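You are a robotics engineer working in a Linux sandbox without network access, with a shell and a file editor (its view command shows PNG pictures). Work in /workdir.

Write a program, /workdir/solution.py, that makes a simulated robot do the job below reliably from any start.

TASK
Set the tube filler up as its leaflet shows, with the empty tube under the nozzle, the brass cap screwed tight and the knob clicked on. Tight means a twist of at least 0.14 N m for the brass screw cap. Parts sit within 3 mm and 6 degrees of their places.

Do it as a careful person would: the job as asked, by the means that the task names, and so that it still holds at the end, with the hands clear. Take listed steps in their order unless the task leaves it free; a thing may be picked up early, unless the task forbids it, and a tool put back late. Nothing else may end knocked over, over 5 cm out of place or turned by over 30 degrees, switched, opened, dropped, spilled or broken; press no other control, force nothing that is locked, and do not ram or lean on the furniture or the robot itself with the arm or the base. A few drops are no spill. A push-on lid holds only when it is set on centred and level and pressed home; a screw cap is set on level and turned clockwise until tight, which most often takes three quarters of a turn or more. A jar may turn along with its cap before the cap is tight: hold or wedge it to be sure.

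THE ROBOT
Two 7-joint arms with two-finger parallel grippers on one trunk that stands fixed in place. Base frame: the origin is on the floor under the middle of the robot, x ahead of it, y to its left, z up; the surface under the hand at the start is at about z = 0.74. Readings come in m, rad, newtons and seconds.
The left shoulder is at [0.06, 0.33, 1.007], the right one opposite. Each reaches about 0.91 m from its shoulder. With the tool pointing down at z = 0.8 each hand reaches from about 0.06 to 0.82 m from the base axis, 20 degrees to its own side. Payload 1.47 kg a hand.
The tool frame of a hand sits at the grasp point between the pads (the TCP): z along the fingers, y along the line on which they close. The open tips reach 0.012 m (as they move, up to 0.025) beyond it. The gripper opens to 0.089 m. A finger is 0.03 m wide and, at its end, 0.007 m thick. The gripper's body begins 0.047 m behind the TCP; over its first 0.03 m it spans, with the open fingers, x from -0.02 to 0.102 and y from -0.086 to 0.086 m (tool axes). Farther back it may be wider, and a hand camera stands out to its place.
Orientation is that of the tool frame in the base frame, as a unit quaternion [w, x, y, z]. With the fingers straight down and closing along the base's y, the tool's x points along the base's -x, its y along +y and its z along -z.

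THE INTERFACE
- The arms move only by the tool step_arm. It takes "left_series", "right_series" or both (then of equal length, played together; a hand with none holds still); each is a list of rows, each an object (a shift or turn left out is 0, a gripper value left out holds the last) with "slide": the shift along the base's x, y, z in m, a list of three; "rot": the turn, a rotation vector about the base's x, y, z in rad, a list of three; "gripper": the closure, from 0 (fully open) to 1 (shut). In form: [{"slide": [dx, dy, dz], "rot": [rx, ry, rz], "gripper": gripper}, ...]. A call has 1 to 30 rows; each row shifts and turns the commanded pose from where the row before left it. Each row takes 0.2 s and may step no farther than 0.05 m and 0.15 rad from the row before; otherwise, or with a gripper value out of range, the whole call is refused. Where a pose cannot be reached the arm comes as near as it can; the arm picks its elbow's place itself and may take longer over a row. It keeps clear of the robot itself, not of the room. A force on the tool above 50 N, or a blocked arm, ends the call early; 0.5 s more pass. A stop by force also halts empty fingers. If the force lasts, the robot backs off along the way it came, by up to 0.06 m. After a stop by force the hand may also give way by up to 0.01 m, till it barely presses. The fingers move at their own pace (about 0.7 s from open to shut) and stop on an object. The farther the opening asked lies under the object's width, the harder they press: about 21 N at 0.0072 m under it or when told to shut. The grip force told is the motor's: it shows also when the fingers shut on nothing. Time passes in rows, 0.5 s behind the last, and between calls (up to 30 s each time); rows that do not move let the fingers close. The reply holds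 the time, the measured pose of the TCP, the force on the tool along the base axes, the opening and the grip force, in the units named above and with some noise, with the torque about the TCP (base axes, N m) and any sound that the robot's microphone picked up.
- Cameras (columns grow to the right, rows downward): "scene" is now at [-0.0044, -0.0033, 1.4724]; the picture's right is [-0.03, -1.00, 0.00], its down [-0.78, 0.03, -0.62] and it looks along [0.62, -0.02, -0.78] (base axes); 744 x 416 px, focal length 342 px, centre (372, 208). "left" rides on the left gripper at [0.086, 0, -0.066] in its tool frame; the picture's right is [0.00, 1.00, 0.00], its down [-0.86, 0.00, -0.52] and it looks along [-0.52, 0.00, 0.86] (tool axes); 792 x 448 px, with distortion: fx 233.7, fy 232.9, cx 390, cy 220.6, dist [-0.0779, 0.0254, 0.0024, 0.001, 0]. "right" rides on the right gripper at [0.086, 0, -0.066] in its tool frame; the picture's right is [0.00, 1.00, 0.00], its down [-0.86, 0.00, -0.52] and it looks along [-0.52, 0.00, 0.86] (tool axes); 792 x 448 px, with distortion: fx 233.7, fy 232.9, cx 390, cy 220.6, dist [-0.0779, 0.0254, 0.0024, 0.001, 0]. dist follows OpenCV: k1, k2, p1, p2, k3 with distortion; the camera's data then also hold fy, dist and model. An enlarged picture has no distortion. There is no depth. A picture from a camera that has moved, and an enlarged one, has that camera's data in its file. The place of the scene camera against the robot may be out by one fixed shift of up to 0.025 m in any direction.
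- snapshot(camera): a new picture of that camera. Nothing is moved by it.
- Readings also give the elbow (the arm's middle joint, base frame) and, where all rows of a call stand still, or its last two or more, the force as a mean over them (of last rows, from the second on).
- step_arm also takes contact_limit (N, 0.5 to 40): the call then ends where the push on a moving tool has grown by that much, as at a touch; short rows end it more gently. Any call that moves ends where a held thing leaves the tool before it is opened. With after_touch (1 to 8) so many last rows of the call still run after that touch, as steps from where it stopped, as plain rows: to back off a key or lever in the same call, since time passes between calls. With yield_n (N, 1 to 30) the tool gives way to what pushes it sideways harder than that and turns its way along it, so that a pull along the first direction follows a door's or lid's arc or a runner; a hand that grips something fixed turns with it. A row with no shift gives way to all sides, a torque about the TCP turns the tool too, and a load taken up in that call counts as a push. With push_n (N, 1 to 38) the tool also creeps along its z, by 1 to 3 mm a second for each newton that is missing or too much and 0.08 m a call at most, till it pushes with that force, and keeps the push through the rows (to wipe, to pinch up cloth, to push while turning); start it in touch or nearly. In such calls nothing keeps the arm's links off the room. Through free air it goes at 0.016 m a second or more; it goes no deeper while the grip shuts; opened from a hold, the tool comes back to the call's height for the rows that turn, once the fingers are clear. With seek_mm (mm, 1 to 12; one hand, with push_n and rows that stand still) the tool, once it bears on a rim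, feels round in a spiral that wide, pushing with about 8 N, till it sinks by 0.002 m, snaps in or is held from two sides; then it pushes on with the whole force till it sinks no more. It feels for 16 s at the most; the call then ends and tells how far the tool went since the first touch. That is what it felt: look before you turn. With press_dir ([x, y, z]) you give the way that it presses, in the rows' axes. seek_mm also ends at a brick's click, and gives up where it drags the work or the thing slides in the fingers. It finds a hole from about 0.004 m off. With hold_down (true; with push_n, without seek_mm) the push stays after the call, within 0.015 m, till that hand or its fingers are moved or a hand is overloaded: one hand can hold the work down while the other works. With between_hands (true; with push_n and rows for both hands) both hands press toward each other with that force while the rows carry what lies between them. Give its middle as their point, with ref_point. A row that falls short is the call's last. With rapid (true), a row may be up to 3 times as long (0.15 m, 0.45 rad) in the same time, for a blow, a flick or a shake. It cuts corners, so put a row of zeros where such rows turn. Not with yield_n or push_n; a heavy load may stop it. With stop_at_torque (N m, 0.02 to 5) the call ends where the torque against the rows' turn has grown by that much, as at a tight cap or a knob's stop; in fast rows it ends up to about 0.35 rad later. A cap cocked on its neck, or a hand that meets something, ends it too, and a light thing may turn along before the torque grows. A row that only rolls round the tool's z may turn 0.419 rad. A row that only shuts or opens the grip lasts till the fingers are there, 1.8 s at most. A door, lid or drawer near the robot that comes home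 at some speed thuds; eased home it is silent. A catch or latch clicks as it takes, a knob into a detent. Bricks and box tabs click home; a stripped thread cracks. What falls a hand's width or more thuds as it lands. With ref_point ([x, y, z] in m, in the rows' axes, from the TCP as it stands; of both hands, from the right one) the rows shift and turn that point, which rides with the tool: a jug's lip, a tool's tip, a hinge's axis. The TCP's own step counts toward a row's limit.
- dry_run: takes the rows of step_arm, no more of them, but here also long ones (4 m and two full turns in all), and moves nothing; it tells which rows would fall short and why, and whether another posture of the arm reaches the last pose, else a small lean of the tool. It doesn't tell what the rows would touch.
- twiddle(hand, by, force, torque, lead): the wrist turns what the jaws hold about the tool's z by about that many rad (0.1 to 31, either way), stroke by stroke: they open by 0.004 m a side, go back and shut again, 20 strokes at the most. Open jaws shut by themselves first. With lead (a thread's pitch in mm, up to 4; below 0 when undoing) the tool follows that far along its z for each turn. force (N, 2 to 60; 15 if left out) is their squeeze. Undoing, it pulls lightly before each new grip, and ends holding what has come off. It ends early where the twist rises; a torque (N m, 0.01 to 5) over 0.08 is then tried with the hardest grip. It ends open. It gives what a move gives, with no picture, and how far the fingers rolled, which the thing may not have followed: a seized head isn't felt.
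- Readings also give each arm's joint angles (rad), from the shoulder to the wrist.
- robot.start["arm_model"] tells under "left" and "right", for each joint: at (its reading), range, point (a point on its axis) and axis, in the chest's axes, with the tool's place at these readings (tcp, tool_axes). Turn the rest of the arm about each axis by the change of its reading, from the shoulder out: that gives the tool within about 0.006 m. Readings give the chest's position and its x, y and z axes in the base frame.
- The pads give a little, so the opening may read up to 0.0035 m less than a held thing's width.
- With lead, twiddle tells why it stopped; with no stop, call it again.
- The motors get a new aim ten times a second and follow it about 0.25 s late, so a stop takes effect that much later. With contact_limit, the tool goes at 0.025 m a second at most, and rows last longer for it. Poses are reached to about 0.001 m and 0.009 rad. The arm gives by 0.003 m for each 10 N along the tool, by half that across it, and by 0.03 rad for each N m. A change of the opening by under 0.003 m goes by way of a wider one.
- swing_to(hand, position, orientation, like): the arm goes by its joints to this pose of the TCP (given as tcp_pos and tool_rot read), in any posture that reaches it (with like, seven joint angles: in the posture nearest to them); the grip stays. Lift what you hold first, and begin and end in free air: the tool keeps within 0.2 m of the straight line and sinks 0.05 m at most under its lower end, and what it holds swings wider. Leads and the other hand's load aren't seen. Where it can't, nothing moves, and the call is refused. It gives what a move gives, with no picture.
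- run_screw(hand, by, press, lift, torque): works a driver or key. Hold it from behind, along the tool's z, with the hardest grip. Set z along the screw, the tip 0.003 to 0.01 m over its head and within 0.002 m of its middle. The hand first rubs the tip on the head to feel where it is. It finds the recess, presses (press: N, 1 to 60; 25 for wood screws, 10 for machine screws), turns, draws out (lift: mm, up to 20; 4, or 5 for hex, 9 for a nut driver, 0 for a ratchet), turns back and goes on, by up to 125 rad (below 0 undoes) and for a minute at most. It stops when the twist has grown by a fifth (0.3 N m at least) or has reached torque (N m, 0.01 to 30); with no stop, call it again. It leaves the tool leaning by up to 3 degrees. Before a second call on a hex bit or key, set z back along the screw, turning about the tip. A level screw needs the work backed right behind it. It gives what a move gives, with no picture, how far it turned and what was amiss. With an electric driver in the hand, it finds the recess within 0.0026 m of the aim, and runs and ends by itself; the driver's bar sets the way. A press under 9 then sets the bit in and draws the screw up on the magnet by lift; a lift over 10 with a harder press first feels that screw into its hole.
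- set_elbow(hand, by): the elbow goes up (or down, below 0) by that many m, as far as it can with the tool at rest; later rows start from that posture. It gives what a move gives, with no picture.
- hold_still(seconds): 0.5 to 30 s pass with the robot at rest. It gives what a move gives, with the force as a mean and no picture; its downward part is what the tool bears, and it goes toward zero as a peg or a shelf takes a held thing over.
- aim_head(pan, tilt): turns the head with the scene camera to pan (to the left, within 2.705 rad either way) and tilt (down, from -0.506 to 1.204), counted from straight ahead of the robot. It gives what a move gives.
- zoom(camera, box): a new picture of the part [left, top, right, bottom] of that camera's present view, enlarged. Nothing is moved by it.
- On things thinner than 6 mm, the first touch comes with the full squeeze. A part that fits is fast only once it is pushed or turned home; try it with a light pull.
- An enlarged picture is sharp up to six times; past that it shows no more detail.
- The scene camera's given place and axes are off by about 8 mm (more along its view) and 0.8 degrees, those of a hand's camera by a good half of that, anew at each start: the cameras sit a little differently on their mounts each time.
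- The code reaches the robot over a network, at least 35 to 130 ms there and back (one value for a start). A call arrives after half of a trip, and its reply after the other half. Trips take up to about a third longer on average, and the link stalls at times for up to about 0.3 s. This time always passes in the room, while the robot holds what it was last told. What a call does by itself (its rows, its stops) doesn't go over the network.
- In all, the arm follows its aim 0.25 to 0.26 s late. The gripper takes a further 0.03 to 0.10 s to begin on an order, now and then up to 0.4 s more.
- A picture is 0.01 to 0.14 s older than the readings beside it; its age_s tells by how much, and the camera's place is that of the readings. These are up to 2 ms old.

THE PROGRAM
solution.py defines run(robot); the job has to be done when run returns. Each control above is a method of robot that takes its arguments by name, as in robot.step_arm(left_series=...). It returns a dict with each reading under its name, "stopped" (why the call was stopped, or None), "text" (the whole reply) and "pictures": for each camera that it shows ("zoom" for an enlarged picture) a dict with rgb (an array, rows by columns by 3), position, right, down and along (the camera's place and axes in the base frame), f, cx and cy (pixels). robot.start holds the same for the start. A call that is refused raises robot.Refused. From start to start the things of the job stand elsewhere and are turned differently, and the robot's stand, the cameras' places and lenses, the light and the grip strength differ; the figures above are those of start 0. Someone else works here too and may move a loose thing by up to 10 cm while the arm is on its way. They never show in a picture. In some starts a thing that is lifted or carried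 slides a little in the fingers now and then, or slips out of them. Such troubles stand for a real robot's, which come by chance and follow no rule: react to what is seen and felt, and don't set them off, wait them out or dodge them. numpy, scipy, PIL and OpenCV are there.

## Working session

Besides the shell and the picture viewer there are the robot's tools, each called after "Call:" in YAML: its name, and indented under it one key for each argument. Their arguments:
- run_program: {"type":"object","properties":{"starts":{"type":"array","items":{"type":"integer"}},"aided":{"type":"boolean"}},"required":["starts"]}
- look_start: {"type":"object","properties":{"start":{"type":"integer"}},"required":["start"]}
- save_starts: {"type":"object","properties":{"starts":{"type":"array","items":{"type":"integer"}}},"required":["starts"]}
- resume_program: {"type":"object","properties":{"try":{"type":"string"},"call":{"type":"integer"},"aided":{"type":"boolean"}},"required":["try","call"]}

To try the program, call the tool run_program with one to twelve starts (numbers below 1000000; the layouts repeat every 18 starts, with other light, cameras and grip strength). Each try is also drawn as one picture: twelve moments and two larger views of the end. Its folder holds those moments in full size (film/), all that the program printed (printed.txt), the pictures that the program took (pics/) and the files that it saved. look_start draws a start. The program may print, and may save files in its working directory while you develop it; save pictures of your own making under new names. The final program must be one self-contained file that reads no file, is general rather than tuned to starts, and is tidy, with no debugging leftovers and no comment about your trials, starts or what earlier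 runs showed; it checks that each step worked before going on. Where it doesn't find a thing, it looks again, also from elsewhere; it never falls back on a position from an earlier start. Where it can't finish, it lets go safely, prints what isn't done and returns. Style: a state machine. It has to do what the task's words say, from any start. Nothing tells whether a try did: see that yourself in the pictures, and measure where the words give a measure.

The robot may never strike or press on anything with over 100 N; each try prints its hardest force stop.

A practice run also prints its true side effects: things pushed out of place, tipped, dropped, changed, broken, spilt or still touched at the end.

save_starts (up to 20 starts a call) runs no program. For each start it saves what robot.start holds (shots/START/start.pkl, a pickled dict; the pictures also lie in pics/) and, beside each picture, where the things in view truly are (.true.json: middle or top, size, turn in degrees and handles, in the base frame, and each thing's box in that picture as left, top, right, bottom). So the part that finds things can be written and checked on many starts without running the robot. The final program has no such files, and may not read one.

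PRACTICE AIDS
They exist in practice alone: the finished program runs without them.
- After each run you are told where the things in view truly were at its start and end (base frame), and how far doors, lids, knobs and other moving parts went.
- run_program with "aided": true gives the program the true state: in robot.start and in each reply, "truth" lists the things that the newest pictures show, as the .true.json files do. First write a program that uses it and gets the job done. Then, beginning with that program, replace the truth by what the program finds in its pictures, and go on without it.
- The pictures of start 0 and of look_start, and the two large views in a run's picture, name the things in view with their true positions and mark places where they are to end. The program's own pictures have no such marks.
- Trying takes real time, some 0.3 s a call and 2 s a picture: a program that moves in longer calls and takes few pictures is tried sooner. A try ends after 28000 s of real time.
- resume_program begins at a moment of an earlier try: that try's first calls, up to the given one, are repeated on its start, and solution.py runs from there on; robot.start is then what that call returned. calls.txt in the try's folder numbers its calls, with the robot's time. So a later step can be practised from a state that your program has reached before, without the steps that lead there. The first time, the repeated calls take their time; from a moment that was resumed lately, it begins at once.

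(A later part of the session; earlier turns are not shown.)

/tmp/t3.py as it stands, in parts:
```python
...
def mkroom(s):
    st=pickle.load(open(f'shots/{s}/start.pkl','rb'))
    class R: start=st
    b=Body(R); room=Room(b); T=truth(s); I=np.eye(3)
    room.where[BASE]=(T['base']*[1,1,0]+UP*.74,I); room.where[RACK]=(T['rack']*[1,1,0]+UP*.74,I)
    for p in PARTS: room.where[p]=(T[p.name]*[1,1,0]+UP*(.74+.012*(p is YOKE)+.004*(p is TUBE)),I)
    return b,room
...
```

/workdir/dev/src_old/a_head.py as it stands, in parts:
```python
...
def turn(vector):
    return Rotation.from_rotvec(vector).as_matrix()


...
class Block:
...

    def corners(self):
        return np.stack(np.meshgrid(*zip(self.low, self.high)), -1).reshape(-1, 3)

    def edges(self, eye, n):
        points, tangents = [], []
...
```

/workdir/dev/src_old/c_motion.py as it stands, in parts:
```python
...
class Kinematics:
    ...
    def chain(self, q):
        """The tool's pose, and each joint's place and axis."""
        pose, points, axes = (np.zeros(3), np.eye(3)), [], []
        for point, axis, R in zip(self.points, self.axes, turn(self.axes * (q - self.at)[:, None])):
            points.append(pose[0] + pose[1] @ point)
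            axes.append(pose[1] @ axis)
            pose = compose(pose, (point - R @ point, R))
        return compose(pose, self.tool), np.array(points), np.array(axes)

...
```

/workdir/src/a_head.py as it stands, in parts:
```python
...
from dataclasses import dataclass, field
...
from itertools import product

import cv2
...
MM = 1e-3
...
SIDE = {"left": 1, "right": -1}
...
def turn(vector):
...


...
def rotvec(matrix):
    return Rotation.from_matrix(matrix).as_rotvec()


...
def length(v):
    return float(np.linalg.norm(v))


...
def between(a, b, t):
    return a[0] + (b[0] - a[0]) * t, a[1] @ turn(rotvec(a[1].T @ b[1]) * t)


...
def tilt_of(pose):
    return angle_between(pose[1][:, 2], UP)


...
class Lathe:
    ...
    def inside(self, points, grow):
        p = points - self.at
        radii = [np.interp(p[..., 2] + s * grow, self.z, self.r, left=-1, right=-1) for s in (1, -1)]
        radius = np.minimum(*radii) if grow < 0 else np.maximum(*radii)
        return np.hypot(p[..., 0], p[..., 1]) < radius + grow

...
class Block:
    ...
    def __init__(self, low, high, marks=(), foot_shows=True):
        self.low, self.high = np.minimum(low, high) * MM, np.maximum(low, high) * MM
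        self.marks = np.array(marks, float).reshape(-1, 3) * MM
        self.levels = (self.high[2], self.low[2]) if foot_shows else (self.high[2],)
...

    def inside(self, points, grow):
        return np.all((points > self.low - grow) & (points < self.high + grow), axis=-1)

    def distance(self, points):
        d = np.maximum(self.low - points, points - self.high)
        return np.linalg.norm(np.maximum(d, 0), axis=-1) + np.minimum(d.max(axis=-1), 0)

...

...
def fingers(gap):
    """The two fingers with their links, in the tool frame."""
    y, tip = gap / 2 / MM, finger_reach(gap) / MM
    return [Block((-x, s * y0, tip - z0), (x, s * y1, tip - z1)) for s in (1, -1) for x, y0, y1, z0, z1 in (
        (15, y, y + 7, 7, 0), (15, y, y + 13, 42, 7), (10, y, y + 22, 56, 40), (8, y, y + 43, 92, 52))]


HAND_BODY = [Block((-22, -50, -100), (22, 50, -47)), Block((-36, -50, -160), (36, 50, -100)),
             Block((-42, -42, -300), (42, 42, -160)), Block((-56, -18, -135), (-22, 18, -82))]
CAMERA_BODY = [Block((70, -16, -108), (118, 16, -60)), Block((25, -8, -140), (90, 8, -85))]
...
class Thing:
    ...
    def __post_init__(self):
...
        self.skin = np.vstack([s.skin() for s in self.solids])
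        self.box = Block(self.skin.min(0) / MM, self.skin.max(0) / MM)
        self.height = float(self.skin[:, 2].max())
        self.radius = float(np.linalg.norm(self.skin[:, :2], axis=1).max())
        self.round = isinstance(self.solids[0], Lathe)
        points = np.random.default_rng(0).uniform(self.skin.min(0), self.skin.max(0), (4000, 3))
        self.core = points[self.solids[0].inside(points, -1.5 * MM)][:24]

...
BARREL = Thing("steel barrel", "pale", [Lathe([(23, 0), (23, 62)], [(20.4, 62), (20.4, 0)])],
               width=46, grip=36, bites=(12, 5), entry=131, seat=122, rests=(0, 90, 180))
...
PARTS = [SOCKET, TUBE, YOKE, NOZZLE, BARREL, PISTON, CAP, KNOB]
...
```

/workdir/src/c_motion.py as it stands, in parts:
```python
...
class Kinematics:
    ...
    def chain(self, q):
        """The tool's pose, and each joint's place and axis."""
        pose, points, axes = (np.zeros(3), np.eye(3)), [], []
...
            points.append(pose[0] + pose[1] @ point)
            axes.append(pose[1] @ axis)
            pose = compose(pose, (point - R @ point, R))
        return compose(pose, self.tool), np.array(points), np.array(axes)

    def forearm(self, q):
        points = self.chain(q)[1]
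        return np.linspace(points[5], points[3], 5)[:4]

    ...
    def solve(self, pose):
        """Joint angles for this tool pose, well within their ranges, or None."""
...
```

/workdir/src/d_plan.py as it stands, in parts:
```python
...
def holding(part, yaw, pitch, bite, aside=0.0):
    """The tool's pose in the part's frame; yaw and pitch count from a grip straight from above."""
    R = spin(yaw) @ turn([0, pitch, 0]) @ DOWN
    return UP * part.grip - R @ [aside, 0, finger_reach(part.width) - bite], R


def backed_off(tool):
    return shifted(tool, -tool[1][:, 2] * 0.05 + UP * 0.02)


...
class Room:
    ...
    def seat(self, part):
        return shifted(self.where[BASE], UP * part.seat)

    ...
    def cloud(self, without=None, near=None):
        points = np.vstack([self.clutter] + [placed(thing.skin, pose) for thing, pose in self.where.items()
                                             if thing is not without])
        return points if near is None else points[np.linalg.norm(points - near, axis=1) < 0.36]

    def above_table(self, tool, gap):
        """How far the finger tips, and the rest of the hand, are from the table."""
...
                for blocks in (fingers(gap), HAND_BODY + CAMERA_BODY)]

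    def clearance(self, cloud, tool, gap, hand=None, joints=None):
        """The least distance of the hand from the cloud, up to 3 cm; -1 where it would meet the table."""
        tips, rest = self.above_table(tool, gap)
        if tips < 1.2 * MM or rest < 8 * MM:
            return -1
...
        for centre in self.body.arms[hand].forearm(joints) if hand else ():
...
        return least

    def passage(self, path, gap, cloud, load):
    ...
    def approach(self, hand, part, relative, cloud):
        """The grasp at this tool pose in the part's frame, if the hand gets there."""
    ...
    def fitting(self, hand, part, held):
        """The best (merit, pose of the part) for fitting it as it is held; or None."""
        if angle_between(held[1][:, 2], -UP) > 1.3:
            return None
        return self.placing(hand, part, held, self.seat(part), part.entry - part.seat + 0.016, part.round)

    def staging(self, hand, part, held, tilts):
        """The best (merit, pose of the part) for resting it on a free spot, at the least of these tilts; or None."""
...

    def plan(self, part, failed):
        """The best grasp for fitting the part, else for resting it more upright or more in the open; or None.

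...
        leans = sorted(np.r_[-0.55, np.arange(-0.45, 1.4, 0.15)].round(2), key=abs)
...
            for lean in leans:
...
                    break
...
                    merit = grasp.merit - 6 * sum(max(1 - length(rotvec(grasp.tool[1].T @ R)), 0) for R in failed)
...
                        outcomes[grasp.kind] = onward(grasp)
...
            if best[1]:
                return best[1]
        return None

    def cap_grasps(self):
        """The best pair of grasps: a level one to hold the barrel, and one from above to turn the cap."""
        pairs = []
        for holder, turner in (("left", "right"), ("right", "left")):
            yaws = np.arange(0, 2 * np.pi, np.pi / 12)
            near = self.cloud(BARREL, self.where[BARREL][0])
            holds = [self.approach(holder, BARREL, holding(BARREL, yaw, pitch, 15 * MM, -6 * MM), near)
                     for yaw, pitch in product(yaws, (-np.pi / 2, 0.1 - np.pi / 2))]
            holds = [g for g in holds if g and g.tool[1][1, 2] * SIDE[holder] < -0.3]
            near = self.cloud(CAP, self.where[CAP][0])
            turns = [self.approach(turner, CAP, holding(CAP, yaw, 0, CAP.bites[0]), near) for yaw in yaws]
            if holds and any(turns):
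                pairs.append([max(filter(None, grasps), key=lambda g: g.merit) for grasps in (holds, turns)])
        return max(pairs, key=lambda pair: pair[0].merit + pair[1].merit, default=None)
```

```bash
cd /workdir; python3 - <<'EOF'
s=open('src/a_head.py').read()
s=s.replace('''        self.levels = (self.high[2], self.low[2]) if foot_shows else (self.high[2],)
''','''        self.levels = (self.high[2], self.low[2]) if foot_shows else (self.high[2],)
        self.corners = np.array(list(product(*zip(self.low, self.high))))
''')
s=s.replace('''    def corners(self):
        return np.stack(np.meshgrid(*zip(self.low, self.high)), -1).reshape(-1, 3)

''','')
s=s.replace('''def fingers(gap):
''','''@lru_cache(maxsize=64)
def fingers(gap):
''')
s=s.replace("from itertools import product\n","from functools import lru_cache\nfrom itertools import product\n")
s=s.replace('''        self.width, self.grip, self.bites, self.entry, self.seat = (
            np.array(v) * MM for v in (self.width, self.grip, self.bites, self.entry, self.seat))
        self.rests = np.radians(self.rests)
''','''        self.width, self.grip, self.entry, self.seat = (v * MM for v in (self.width, self.grip, self.entry, self.seat))
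        self.bites, self.rests = np.array(self.bites) * MM, np.radians(self.rests)
''')
s=s.replace('''    return Rotation.from_rotvec(vector).as_matrix()
''','''    return cv2.Rodrigues(np.asarray(vector, float))[0]
''')
open('src/a_head.py','w').write(s)
s=open('src/c_motion.py').read()
s=s.replace('''        for point, axis, R in zip(self.points, self.axes, turn(self.axes * (q - self.at)[:, None])):
''','''        for point, axis, angle in zip(self.points, self.axes, q - self.at):
            R = turn(axis * angle)
''')
open('src/c_motion.py','w').write(s)
s=open('src/d_plan.py').read()
s=s.replace('''        return [min((b.corners() @ tool[1][2]).min() for b in blocks) + tool[0][2] - self.table
''','''        return [(np.vstack([b.corners for b in blocks]) @ tool[1][2]).min() + tool[0][2] - self.table
''')
s=s.replace('''        local = (cloud - tool[0]) @ tool[1]
        local = local[np.all((local > (-0.09, -0.12, -0.33)) & (local < (0.15, 0.12, 0.06)), axis=1)]
        least = 0.03
        for block in fingers(gap) + HAND_BODY + CAMERA_BODY:
            least = min(least, block.distance(local[block.inside(local, least)]).min(initial=1))
        for centre in self.body.arms[hand].forearm(joints) if hand else ():
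            least = min(least, centre[2] - self.table - 0.07,
                        np.linalg.norm(cloud - centre, axis=1).min(initial=1) - 0.06)
        return least
''','''        x, y, z = tool[1].T @ (cloud - tool[0]).T
        near = (x > -0.09) & (x < 0.15) & (abs(y) < 0.12) & (z < 0.06)
        x, y, z, least = x[near], abs(y[near]), z[near], 0.03
        for block in fingers(gap)[:4] + HAND_BODY + CAMERA_BODY:
            low, high = block.low - least, block.high + least
            near = (z > low[2]) & (z < high[2]) & (x > low[0]) & (x < high[0]) & (y > low[1]) & (y < high[1])
            if near.any():
                least = min(least, block.distance(np.stack([x[near], y[near], z[near]], 1)).min())
        for centre in self.body.arms[hand].forearm(joints) if hand else ():
            high = cloud[cloud[:, 2] > centre[2] - 0.09]
            least = min(least, centre[2] - self.table - 0.07, np.linalg.norm(high - centre, axis=1).min(initial=1) - 0.06)
        return least
''')
a=s.index("    def plan(self"); b=s.index("    def cap_grasps")
s=s[:a]+'''    def plan(self, part, failed):
        """The best grasp for fitting the part, else for resting it more upright or more in the open; or None.

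        failed lists the tool's rotations in grasps that did not work."""
        tilt = tilt_of(self.where[part])
        tilts = part.rests[part.rests < tilt + 0.9]
        leans = sorted(np.r_[-0.55, np.arange(-0.45, 1.4, 0.15)].round(2), key=abs)
        grasps = lru_cache(lambda lean: sorted(self.grasps(part, lean), key=lambda g: -g.merit))
        for onward, slack in ((lambda g: self.fitting(g.hand, part, g.held), 0.16 + tilt / 2),
                              (lambda g: self.staging(g.hand, part, g.held, tilts), 0.16 + tilt)):
            best, outcomes, limit = (-np.inf, None), {}, np.inf
            for lean in leans:
                if abs(lean) > limit or best[0] > 17 + 0.9 * part.bites[0] / MM:
                    break
                for grasp in grasps(lean):
                    merit = grasp.merit - 6 * sum(max(1 - length(rotvec(grasp.tool[1].T @ R)), 0) for R in failed)
                    if merit + 8 > best[0] and grasp.kind not in outcomes:
                        outcomes[grasp.kind] = onward(grasp)
                    if outcomes.get(grasp.kind) and merit + outcomes[grasp.kind][0] > best[0]:
                        best, limit = (merit + outcomes[grasp.kind][0], grasp), min(limit, abs(lean) + slack)
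            if best[1]:
                return best[1]
        return None

'''+s[b:]
open('src/d_plan.py','w').write(s)
EOF
python3 /tmp/t3.py 1 11; cat > /tmp/t4.py <<'EOF'
import sys; sys.path.insert(0,'/tmp')
from t3 import *
b,room=mkroom(0)
for p in PARTS[:-1]: room.where[p]=room.seat(p)
near=room.cloud(BARREL,room.where[BARREL][0])
for holder in SIDE:
  for pitch in (-np.pi/2,.1-np.pi/2):
    for yaw in np.arange(0,2*np.pi,np.pi/12):
        g=room.approach(holder,BARREL,holding(BARREL,yaw,pitch,15*MM,-6*MM),near)
        if g: print(holder,round(pitch,2),g.tool[1][:,2],g.tool[0],round(g.merit,1),[round(1e3*room.clearance(near,between(g.tool,backed_off(g.tool),t),g.opening),1) for t in (0,.3,.6,1)],b.arms[holder].solve(g.tool).round(1))
EOF
python3 /tmp/t4.py
```

```text
layout 1
   socket [0.49 0.11] left m 24.8 pitch 0.00 bite 11 aside 0 spare 18 fit 7.6 t 0.8
   y tube [0.59 0.15] left m 26.4 pitch 0.00 bite 13 aside 0 spare 18 fit 7.4 t 1.0
   yoke [0.68 0.13] left m 23.3 pitch 0.00 bite 10 aside 0 spare 18 fit 6.9 t 0.0
   nozzle [ 0.7  -0.08] right m 17.8 pitch 0.00 bite 10 aside 0 spare 18 fit 2.0 t 1.9
   barrel [ 0.56 -0.21] right m 25.6 pitch 0.00 bite 12 aside 0 spare 18 fit 7.9 t 0.5
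   piston [ 0.79 -0.06] right m 12.9 pitch 0.30 bite 5 aside 0 spare 18 fit 2.5 t 3.2
   ew cap [0.79 0.02] left m 5.9 pitch 0.45 bite 2 aside -8 spare 18 fit -3.0 t 0.6
   cap [('left', np.float64(-28.8), array([-0.26, -0.96, -0.1 ])), ('right', np.float64(14.6), array([ 0.,  0., -1.]))] 0.8
   m knob [ 0.55 -0.02] right m 20.6 pitch -0.15 bite 11 aside -8 spare 18 fit 5.6 t 3.0
layout 11
   socket [0.73 0.  ] left m 17.8 pitch 0.15 bite 11 aside 0 spare 9 fit 5.4 t 3.1
   y tube [0.49 0.2 ] left m 26.7 pitch 0.00 bite 13 aside 0 spare 18 fit 7.8 t 0.8
   yoke [0.58 0.18] left m 23.7 pitch 0.00 bite 10 aside 0 spare 18 fit 7.4 t 0.1
   nozzle [0.46 0.05] right m 18.9 pitch 0.00 bite 10 aside 0 spare 18 fit 1.9 t 4.1
   barrel [ 0.68 -0.21] right m 25.3 pitch 0.00 bite 12 aside 0 spare 18 fit 7.8 t 0.4
   piston [ 0.68 -0.1 ] right m 26.1 pitch 0.00 bite 13 aside 0 spare 18 fit 3.7 t 0.4
   ew cap [0.65 0.04] left m 18.8 pitch 0.00 bite 5 aside 0 spare 18 fit 5.3 t 0.7
   cap [('right', np.float64(-28.6), array([-0.5 ,  0.86, -0.1 ])), ('left', np.float64(14.8), array([ 0.,  0., -1.]))] 0.7
   m knob [ 0.49 -0.19] right m 24.3 pitch 0.00 bite 11 aside 0 spare 18 fit 7.8 t 0.6
left -1.57 [ 1.  0. -0.] [0.526 0.05  0.892] -32.4 [np.float64(12.4), np.float64(7.3), np.float64(9.0), np.float64(22.1)] [ 0.9  0.4  0.   2.4 -2.2  1.4 -0.3]
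left -1.57 [ 0.966  0.259 -0.   ] [0.526 0.048 0.892] -32.2 [np.float64(12.4), np.float64(7.2), np.float64(9.0), np.float64(22.1)] [ 1.   0.5  0.   2.3 -1.9  1.4 -0.4]
left -1.57 [ 0.866  0.5   -0.   ] [0.527 0.046 0.892] -32.1 [np.float64(12.4), np.float64(7.2), np.float64(9.1), np.float64(22.1)] [ 1.   0.6  0.   2.  -1.6  1.6 -0.5]
left -1.57 [ 0.707  0.707 -0.   ] [0.528 0.044 0.892] -32.1 [np.float64(12.4), np.float64(7.2), np.float64(9.1), np.float64(22.1)] [ 1.   0.8  0.   1.8 -1.4  1.7 -0.6]
left -1.57 [ 0.5    0.866 -0.   ] [0.53  0.043 0.892] -32.1 [np.float64(11.1), np.float64(7.2), np.float64(9.2), np.float64(22.1)] [ 1.   0.9  0.   1.4 -1.2  1.9 -0.7]
left -1.57 [-0.5   -0.866 -0.   ] [0.538 0.057 0.892] -32.0 [np.float64(11.1), np.float64(7.3), np.float64(9.0), np.float64(22.1)] [0.1 0.9 0.  1.4 1.2 1.9 0.7]
left -1.57 [-0.259 -0.966 -0.   ] [0.536 0.058 0.892] -32.1 [np.float64(8.3), np.float64(7.2), np.float64(9.0), np.float64(22.1)] [0.  0.7 0.  1.8 1.4 1.7 0.6]
left -1.57 [-0. -1. -0.] [0.534 0.058 0.892] -32.9 [np.float64(6.5), np.float64(7.2), np.float64(9.1), np.float64(21.6)] [0.1 0.6 0.  2.1 1.6 1.5 0.5]
left -1.57 [ 0.5   -0.866 -0.   ] [0.53  0.057 0.892] -36.1 [np.float64(3.7), np.float64(6.4), np.float64(9.2), np.float64(20.4)] [0.2 0.4 0.  2.5 2.3 1.3 0.3]
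left -1.57 [ 0.707 -0.707 -0.   ] [0.528 0.056 0.892] -36.0 [np.float64(12.4), np.float64(7.2), np.float64(9.1), np.float64(22.1)] [0.4 0.3 0.  2.6 2.7 1.3 0.1]
left -1.57 [ 0.966 -0.259 -0.   ] [0.526 0.052 0.892] -35.6 [np.float64(12.4), np.float64(7.2), np.float64(9.0), np.float64(22.1)] [ 0.7  0.3  0.   2.6 -2.7  1.3 -0.1]
left -1.47 [ 0.995  0.    -0.1  ] [0.525 0.05  0.893] -28.8 [np.float64(12.0), np.float64(6.9), np.float64(8.7), np.float64(21.3)] [ 0.8  0.3  0.   2.4 -2.2  1.2 -0.3]
left -1.47 [ 0.961  0.258 -0.1  ] [0.525 0.048 0.893] -28.7 [np.float64(12.0), np.float64(6.9), np.float64(8.6), np.float64(21.2)] [ 0.9  0.4  0.   2.3 -1.9  1.3 -0.4]
left -1.47 [ 0.862  0.498 -0.1  ] [0.526 0.046 0.893] -28.6 [np.float64(12.0), np.float64(6.9), np.float64(8.6), np.float64(21.2)] [ 1.   0.5  0.   2.1 -1.6  1.5 -0.6]
left -1.47 [ 0.704  0.704 -0.1  ] [0.528 0.044 0.893] -28.6 [np.float64(12.0), np.float64(6.9), np.float64(8.7), np.float64(21.2)] [ 1.   0.7  0.   1.8 -1.3  1.6 -0.6]
left -1.47 [ 0.498  0.862 -0.1  ] [0.53  0.042 0.893] -28.5 [np.float64(12.0), np.float64(6.9), np.float64(8.7), np.float64(21.2)] [ 1.   0.9  0.   1.5 -1.2  1.8 -0.7]
left -1.47 [-0.704 -0.704 -0.1  ] [0.54  0.056 0.893] -30.0 [np.float64(12.0), np.float64(6.9), np.float64(8.6), np.float64(21.2)] [0.1 1.1 0.  1.  1.1 2.1 0.8]
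left -1.47 [-0.498 -0.862 -0.1  ] [0.538 0.058 0.893] -28.5 [np.float64(12.0), np.float64(6.9), np.float64(8.7), np.float64(21.3)] [0.1 0.9 0.  1.5 1.2 1.8 0.7]
left -1.47 [-0.258 -0.961 -0.1  ] [0.536 0.059 0.893] -28.6 [np.float64(12.0), np.float64(6.9), np.float64(8.6), np.float64(21.2)] [0.1 0.7 0.  1.8 1.3 1.6 0.6]
left -1.47 [-0.    -0.995 -0.1  ] [0.534 0.059 0.893] -28.6 [np.float64(12.0), np.float64(6.9), np.float64(8.6), np.float64(21.2)] [0.1 0.5 0.  2.1 1.6 1.4 0.5]
left -1.47 [ 0.258 -0.961 -0.1  ] [0.532 0.059 0.893] -28.7 [np.float64(11.2), np.float64(6.9), np.float64(8.7), np.float64(21.2)] [0.1 0.4 0.  2.3 1.9 1.3 0.4]
left -1.47 [ 0.498 -0.862 -0.1  ] [0.53  0.058 0.893] -28.9 [np.float64(11.8), np.float64(6.9), np.float64(8.7), np.float64(21.2)] [0.2 0.3 0.  2.5 2.3 1.2 0.3]
left -1.47 [ 0.704 -0.704 -0.1  ] [0.528 0.056 0.893] -32.4 [np.float64(12.0), np.float64(6.9), np.float64(8.7), np.float64(21.2)] [0.4 0.2 0.  2.5 2.7 1.1 0.2]
left -1.47 [ 0.961 -0.258 -0.1  ] [0.525 0.052 0.893] -32.1 [np.float64(12.0), np.float64(6.9), np.float64(8.6), np.float64(21.2)] [ 0.7  0.2  0.   2.5 -2.7  1.1 -0.2]
right -1.57 [ 1.  0. -0.] [0.526 0.05  0.892] -32.3 [np.float64(12.4), np.float64(7.3), np.float64(9.0), np.float64(22.1)] [ 1.   0.5  0.   2.2 -2.1  1.3 -0.4]
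right -1.57 [ 0.966  0.259 -0.   ] [0.526 0.048 0.892] -34.1 [np.float64(12.4), np.float64(7.2), np.float64(9.0), np.float64(22.1)] [ 0.9  0.4  0.   2.3 -2.5  1.3 -0.2]
right -1.57 [ 0.5    0.866 -0.   ] [0.53  0.043 0.892] -34.7 [np.float64(11.1), np.float64(7.2), np.float64(9.2), np.float64(22.1)] [0.5 0.4 0.  2.3 2.5 1.2 0.2]
right -1.57 [ 0.259  0.966 -0.   ] [0.532 0.042 0.892] -32.4 [np.float64(8.3), np.float64(7.2), np.float64(9.1), np.float64(22.1)] [0.4 0.5 0.  2.2 2.1 1.3 0.4]
right -1.57 [ 0.  1. -0.] [0.534 0.042 0.892] -33.1 [np.float64(6.5), np.float64(7.2), np.float64(9.1), np.float64(22.1)] [0.3 0.6 0.  2.  1.8 1.4 0.5]
right -1.57 [-0.259  0.966 -0.   ] [0.536 0.042 0.892] -32.2 [np.float64(8.3), np.float64(7.2), np.float64(9.0), np.float64(22.1)] [0.2 0.8 0.  1.7 1.6 1.6 0.6]
right -1.57 [-0.5    0.866 -0.   ] [0.538 0.043 0.892] -32.1 [np.float64(11.1), np.float64(7.3), np.float64(9.0), np.float64(22.1)] [0.2 1.  0.  1.4 1.4 1.8 0.8]
right -1.57 [ 0.707 -0.707 -0.   ] [0.528 0.056 0.892] -32.2 [np.float64(12.4), np.float64(7.2), np.float64(9.1), np.float64(22.1)] [ 1.1  1.   0.   1.3 -1.3  1.8 -0.8]
right -1.57 [ 0.866 -0.5   -0.   ] [0.527 0.054 0.892] -32.2 [np.float64(12.4), np.float64(7.2), np.float64(9.1), np.float64(22.1)] [ 1.1  0.8  0.   1.7 -1.5  1.6 -0.7]
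right -1.57 [ 0.966 -0.259 -0.   ] [0.526 0.052 0.892] -32.3 [np.float64(12.4), np.float64(7.2), np.float64(9.0), np.float64(22.1)] [ 1.1  0.6  0.   1.9 -1.8  1.5 -0.5]
right -1.47 [ 0.995  0.    -0.1  ] [0.525 0.05  0.893] -28.8 [np.float64(12.0), np.float64(6.9), np.float64(8.7), np.float64(21.3)] [ 1.   0.5  0.   2.2 -2.   1.2 -0.5]
right -1.47 [ 0.961  0.258 -0.1  ] [0.525 0.048 0.893] -30.4 [np.float64(12.0), np.float64(6.9), np.float64(8.6), np.float64(21.2)] [ 0.9  0.4  0.   2.3 -2.4  1.1 -0.3]
right -1.47 [ 0.498  0.862 -0.1  ] [0.53  0.042 0.893] -31.0 [np.float64(12.0), np.float64(6.9), np.float64(8.7), np.float64(21.2)] [0.5 0.4 0.  2.3 2.5 1.1 0.3]
right -1.47 [ 0.258  0.961 -0.1  ] [0.532 0.041 0.893] -28.8 [np.float64(12.0), np.float64(6.9), np.float64(8.7), np.float64(21.2)] [0.4 0.4 0.  2.2 2.1 1.2 0.4]
right -1.47 [ 0.     0.995 -0.1  ] [0.534 0.041 0.893] -28.8 [np.float64(12.0), np.float64(6.9), np.float64(8.6), np.float64(21.2)] [0.3 0.6 0.  2.  1.8 1.3 0.6]
right -1.47 [-0.258  0.961 -0.1  ] [0.536 0.041 0.893] -28.7 [np.float64(12.0), np.float64(6.9), np.float64(8.6), np.float64(21.2)] [0.3 0.7 0.  1.7 1.5 1.5 0.7]
right -1.47 [-0.498  0.862 -0.1  ] [0.538 0.042 0.893] -28.7 [np.float64(12.0), np.float64(6.9), np.float64(8.7), np.float64(21.3)] [0.2 0.9 0.  1.4 1.3 1.7 0.8]
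right -1.47 [ 0.704 -0.704 -0.1  ] [0.528 0.056 0.893] -28.7 [np.float64(12.0), np.float64(6.9), np.float64(8.7), np.float64(21.2)] [ 1.1  0.9  0.   1.3 -1.3  1.7 -0.8]
right -1.47 [ 0.862 -0.498 -0.1  ] [0.526 0.054 0.893] -28.7 [np.float64(12.0), np.float64(6.9), np.float64(8.6), np.float64(21.2)] [ 1.1  0.7  0.   1.7 -1.5  1.5 -0.7]
right -1.47 [ 0.961 -0.258 -0.1  ] [0.525 0.052 0.893] -28.8 [np.float64(12.0), np.float64(6.9), np.float64(8.6), np.float64(21.2)] [ 1.1  0.6  0.   2.  -1.7  1.4 -0.6]
```

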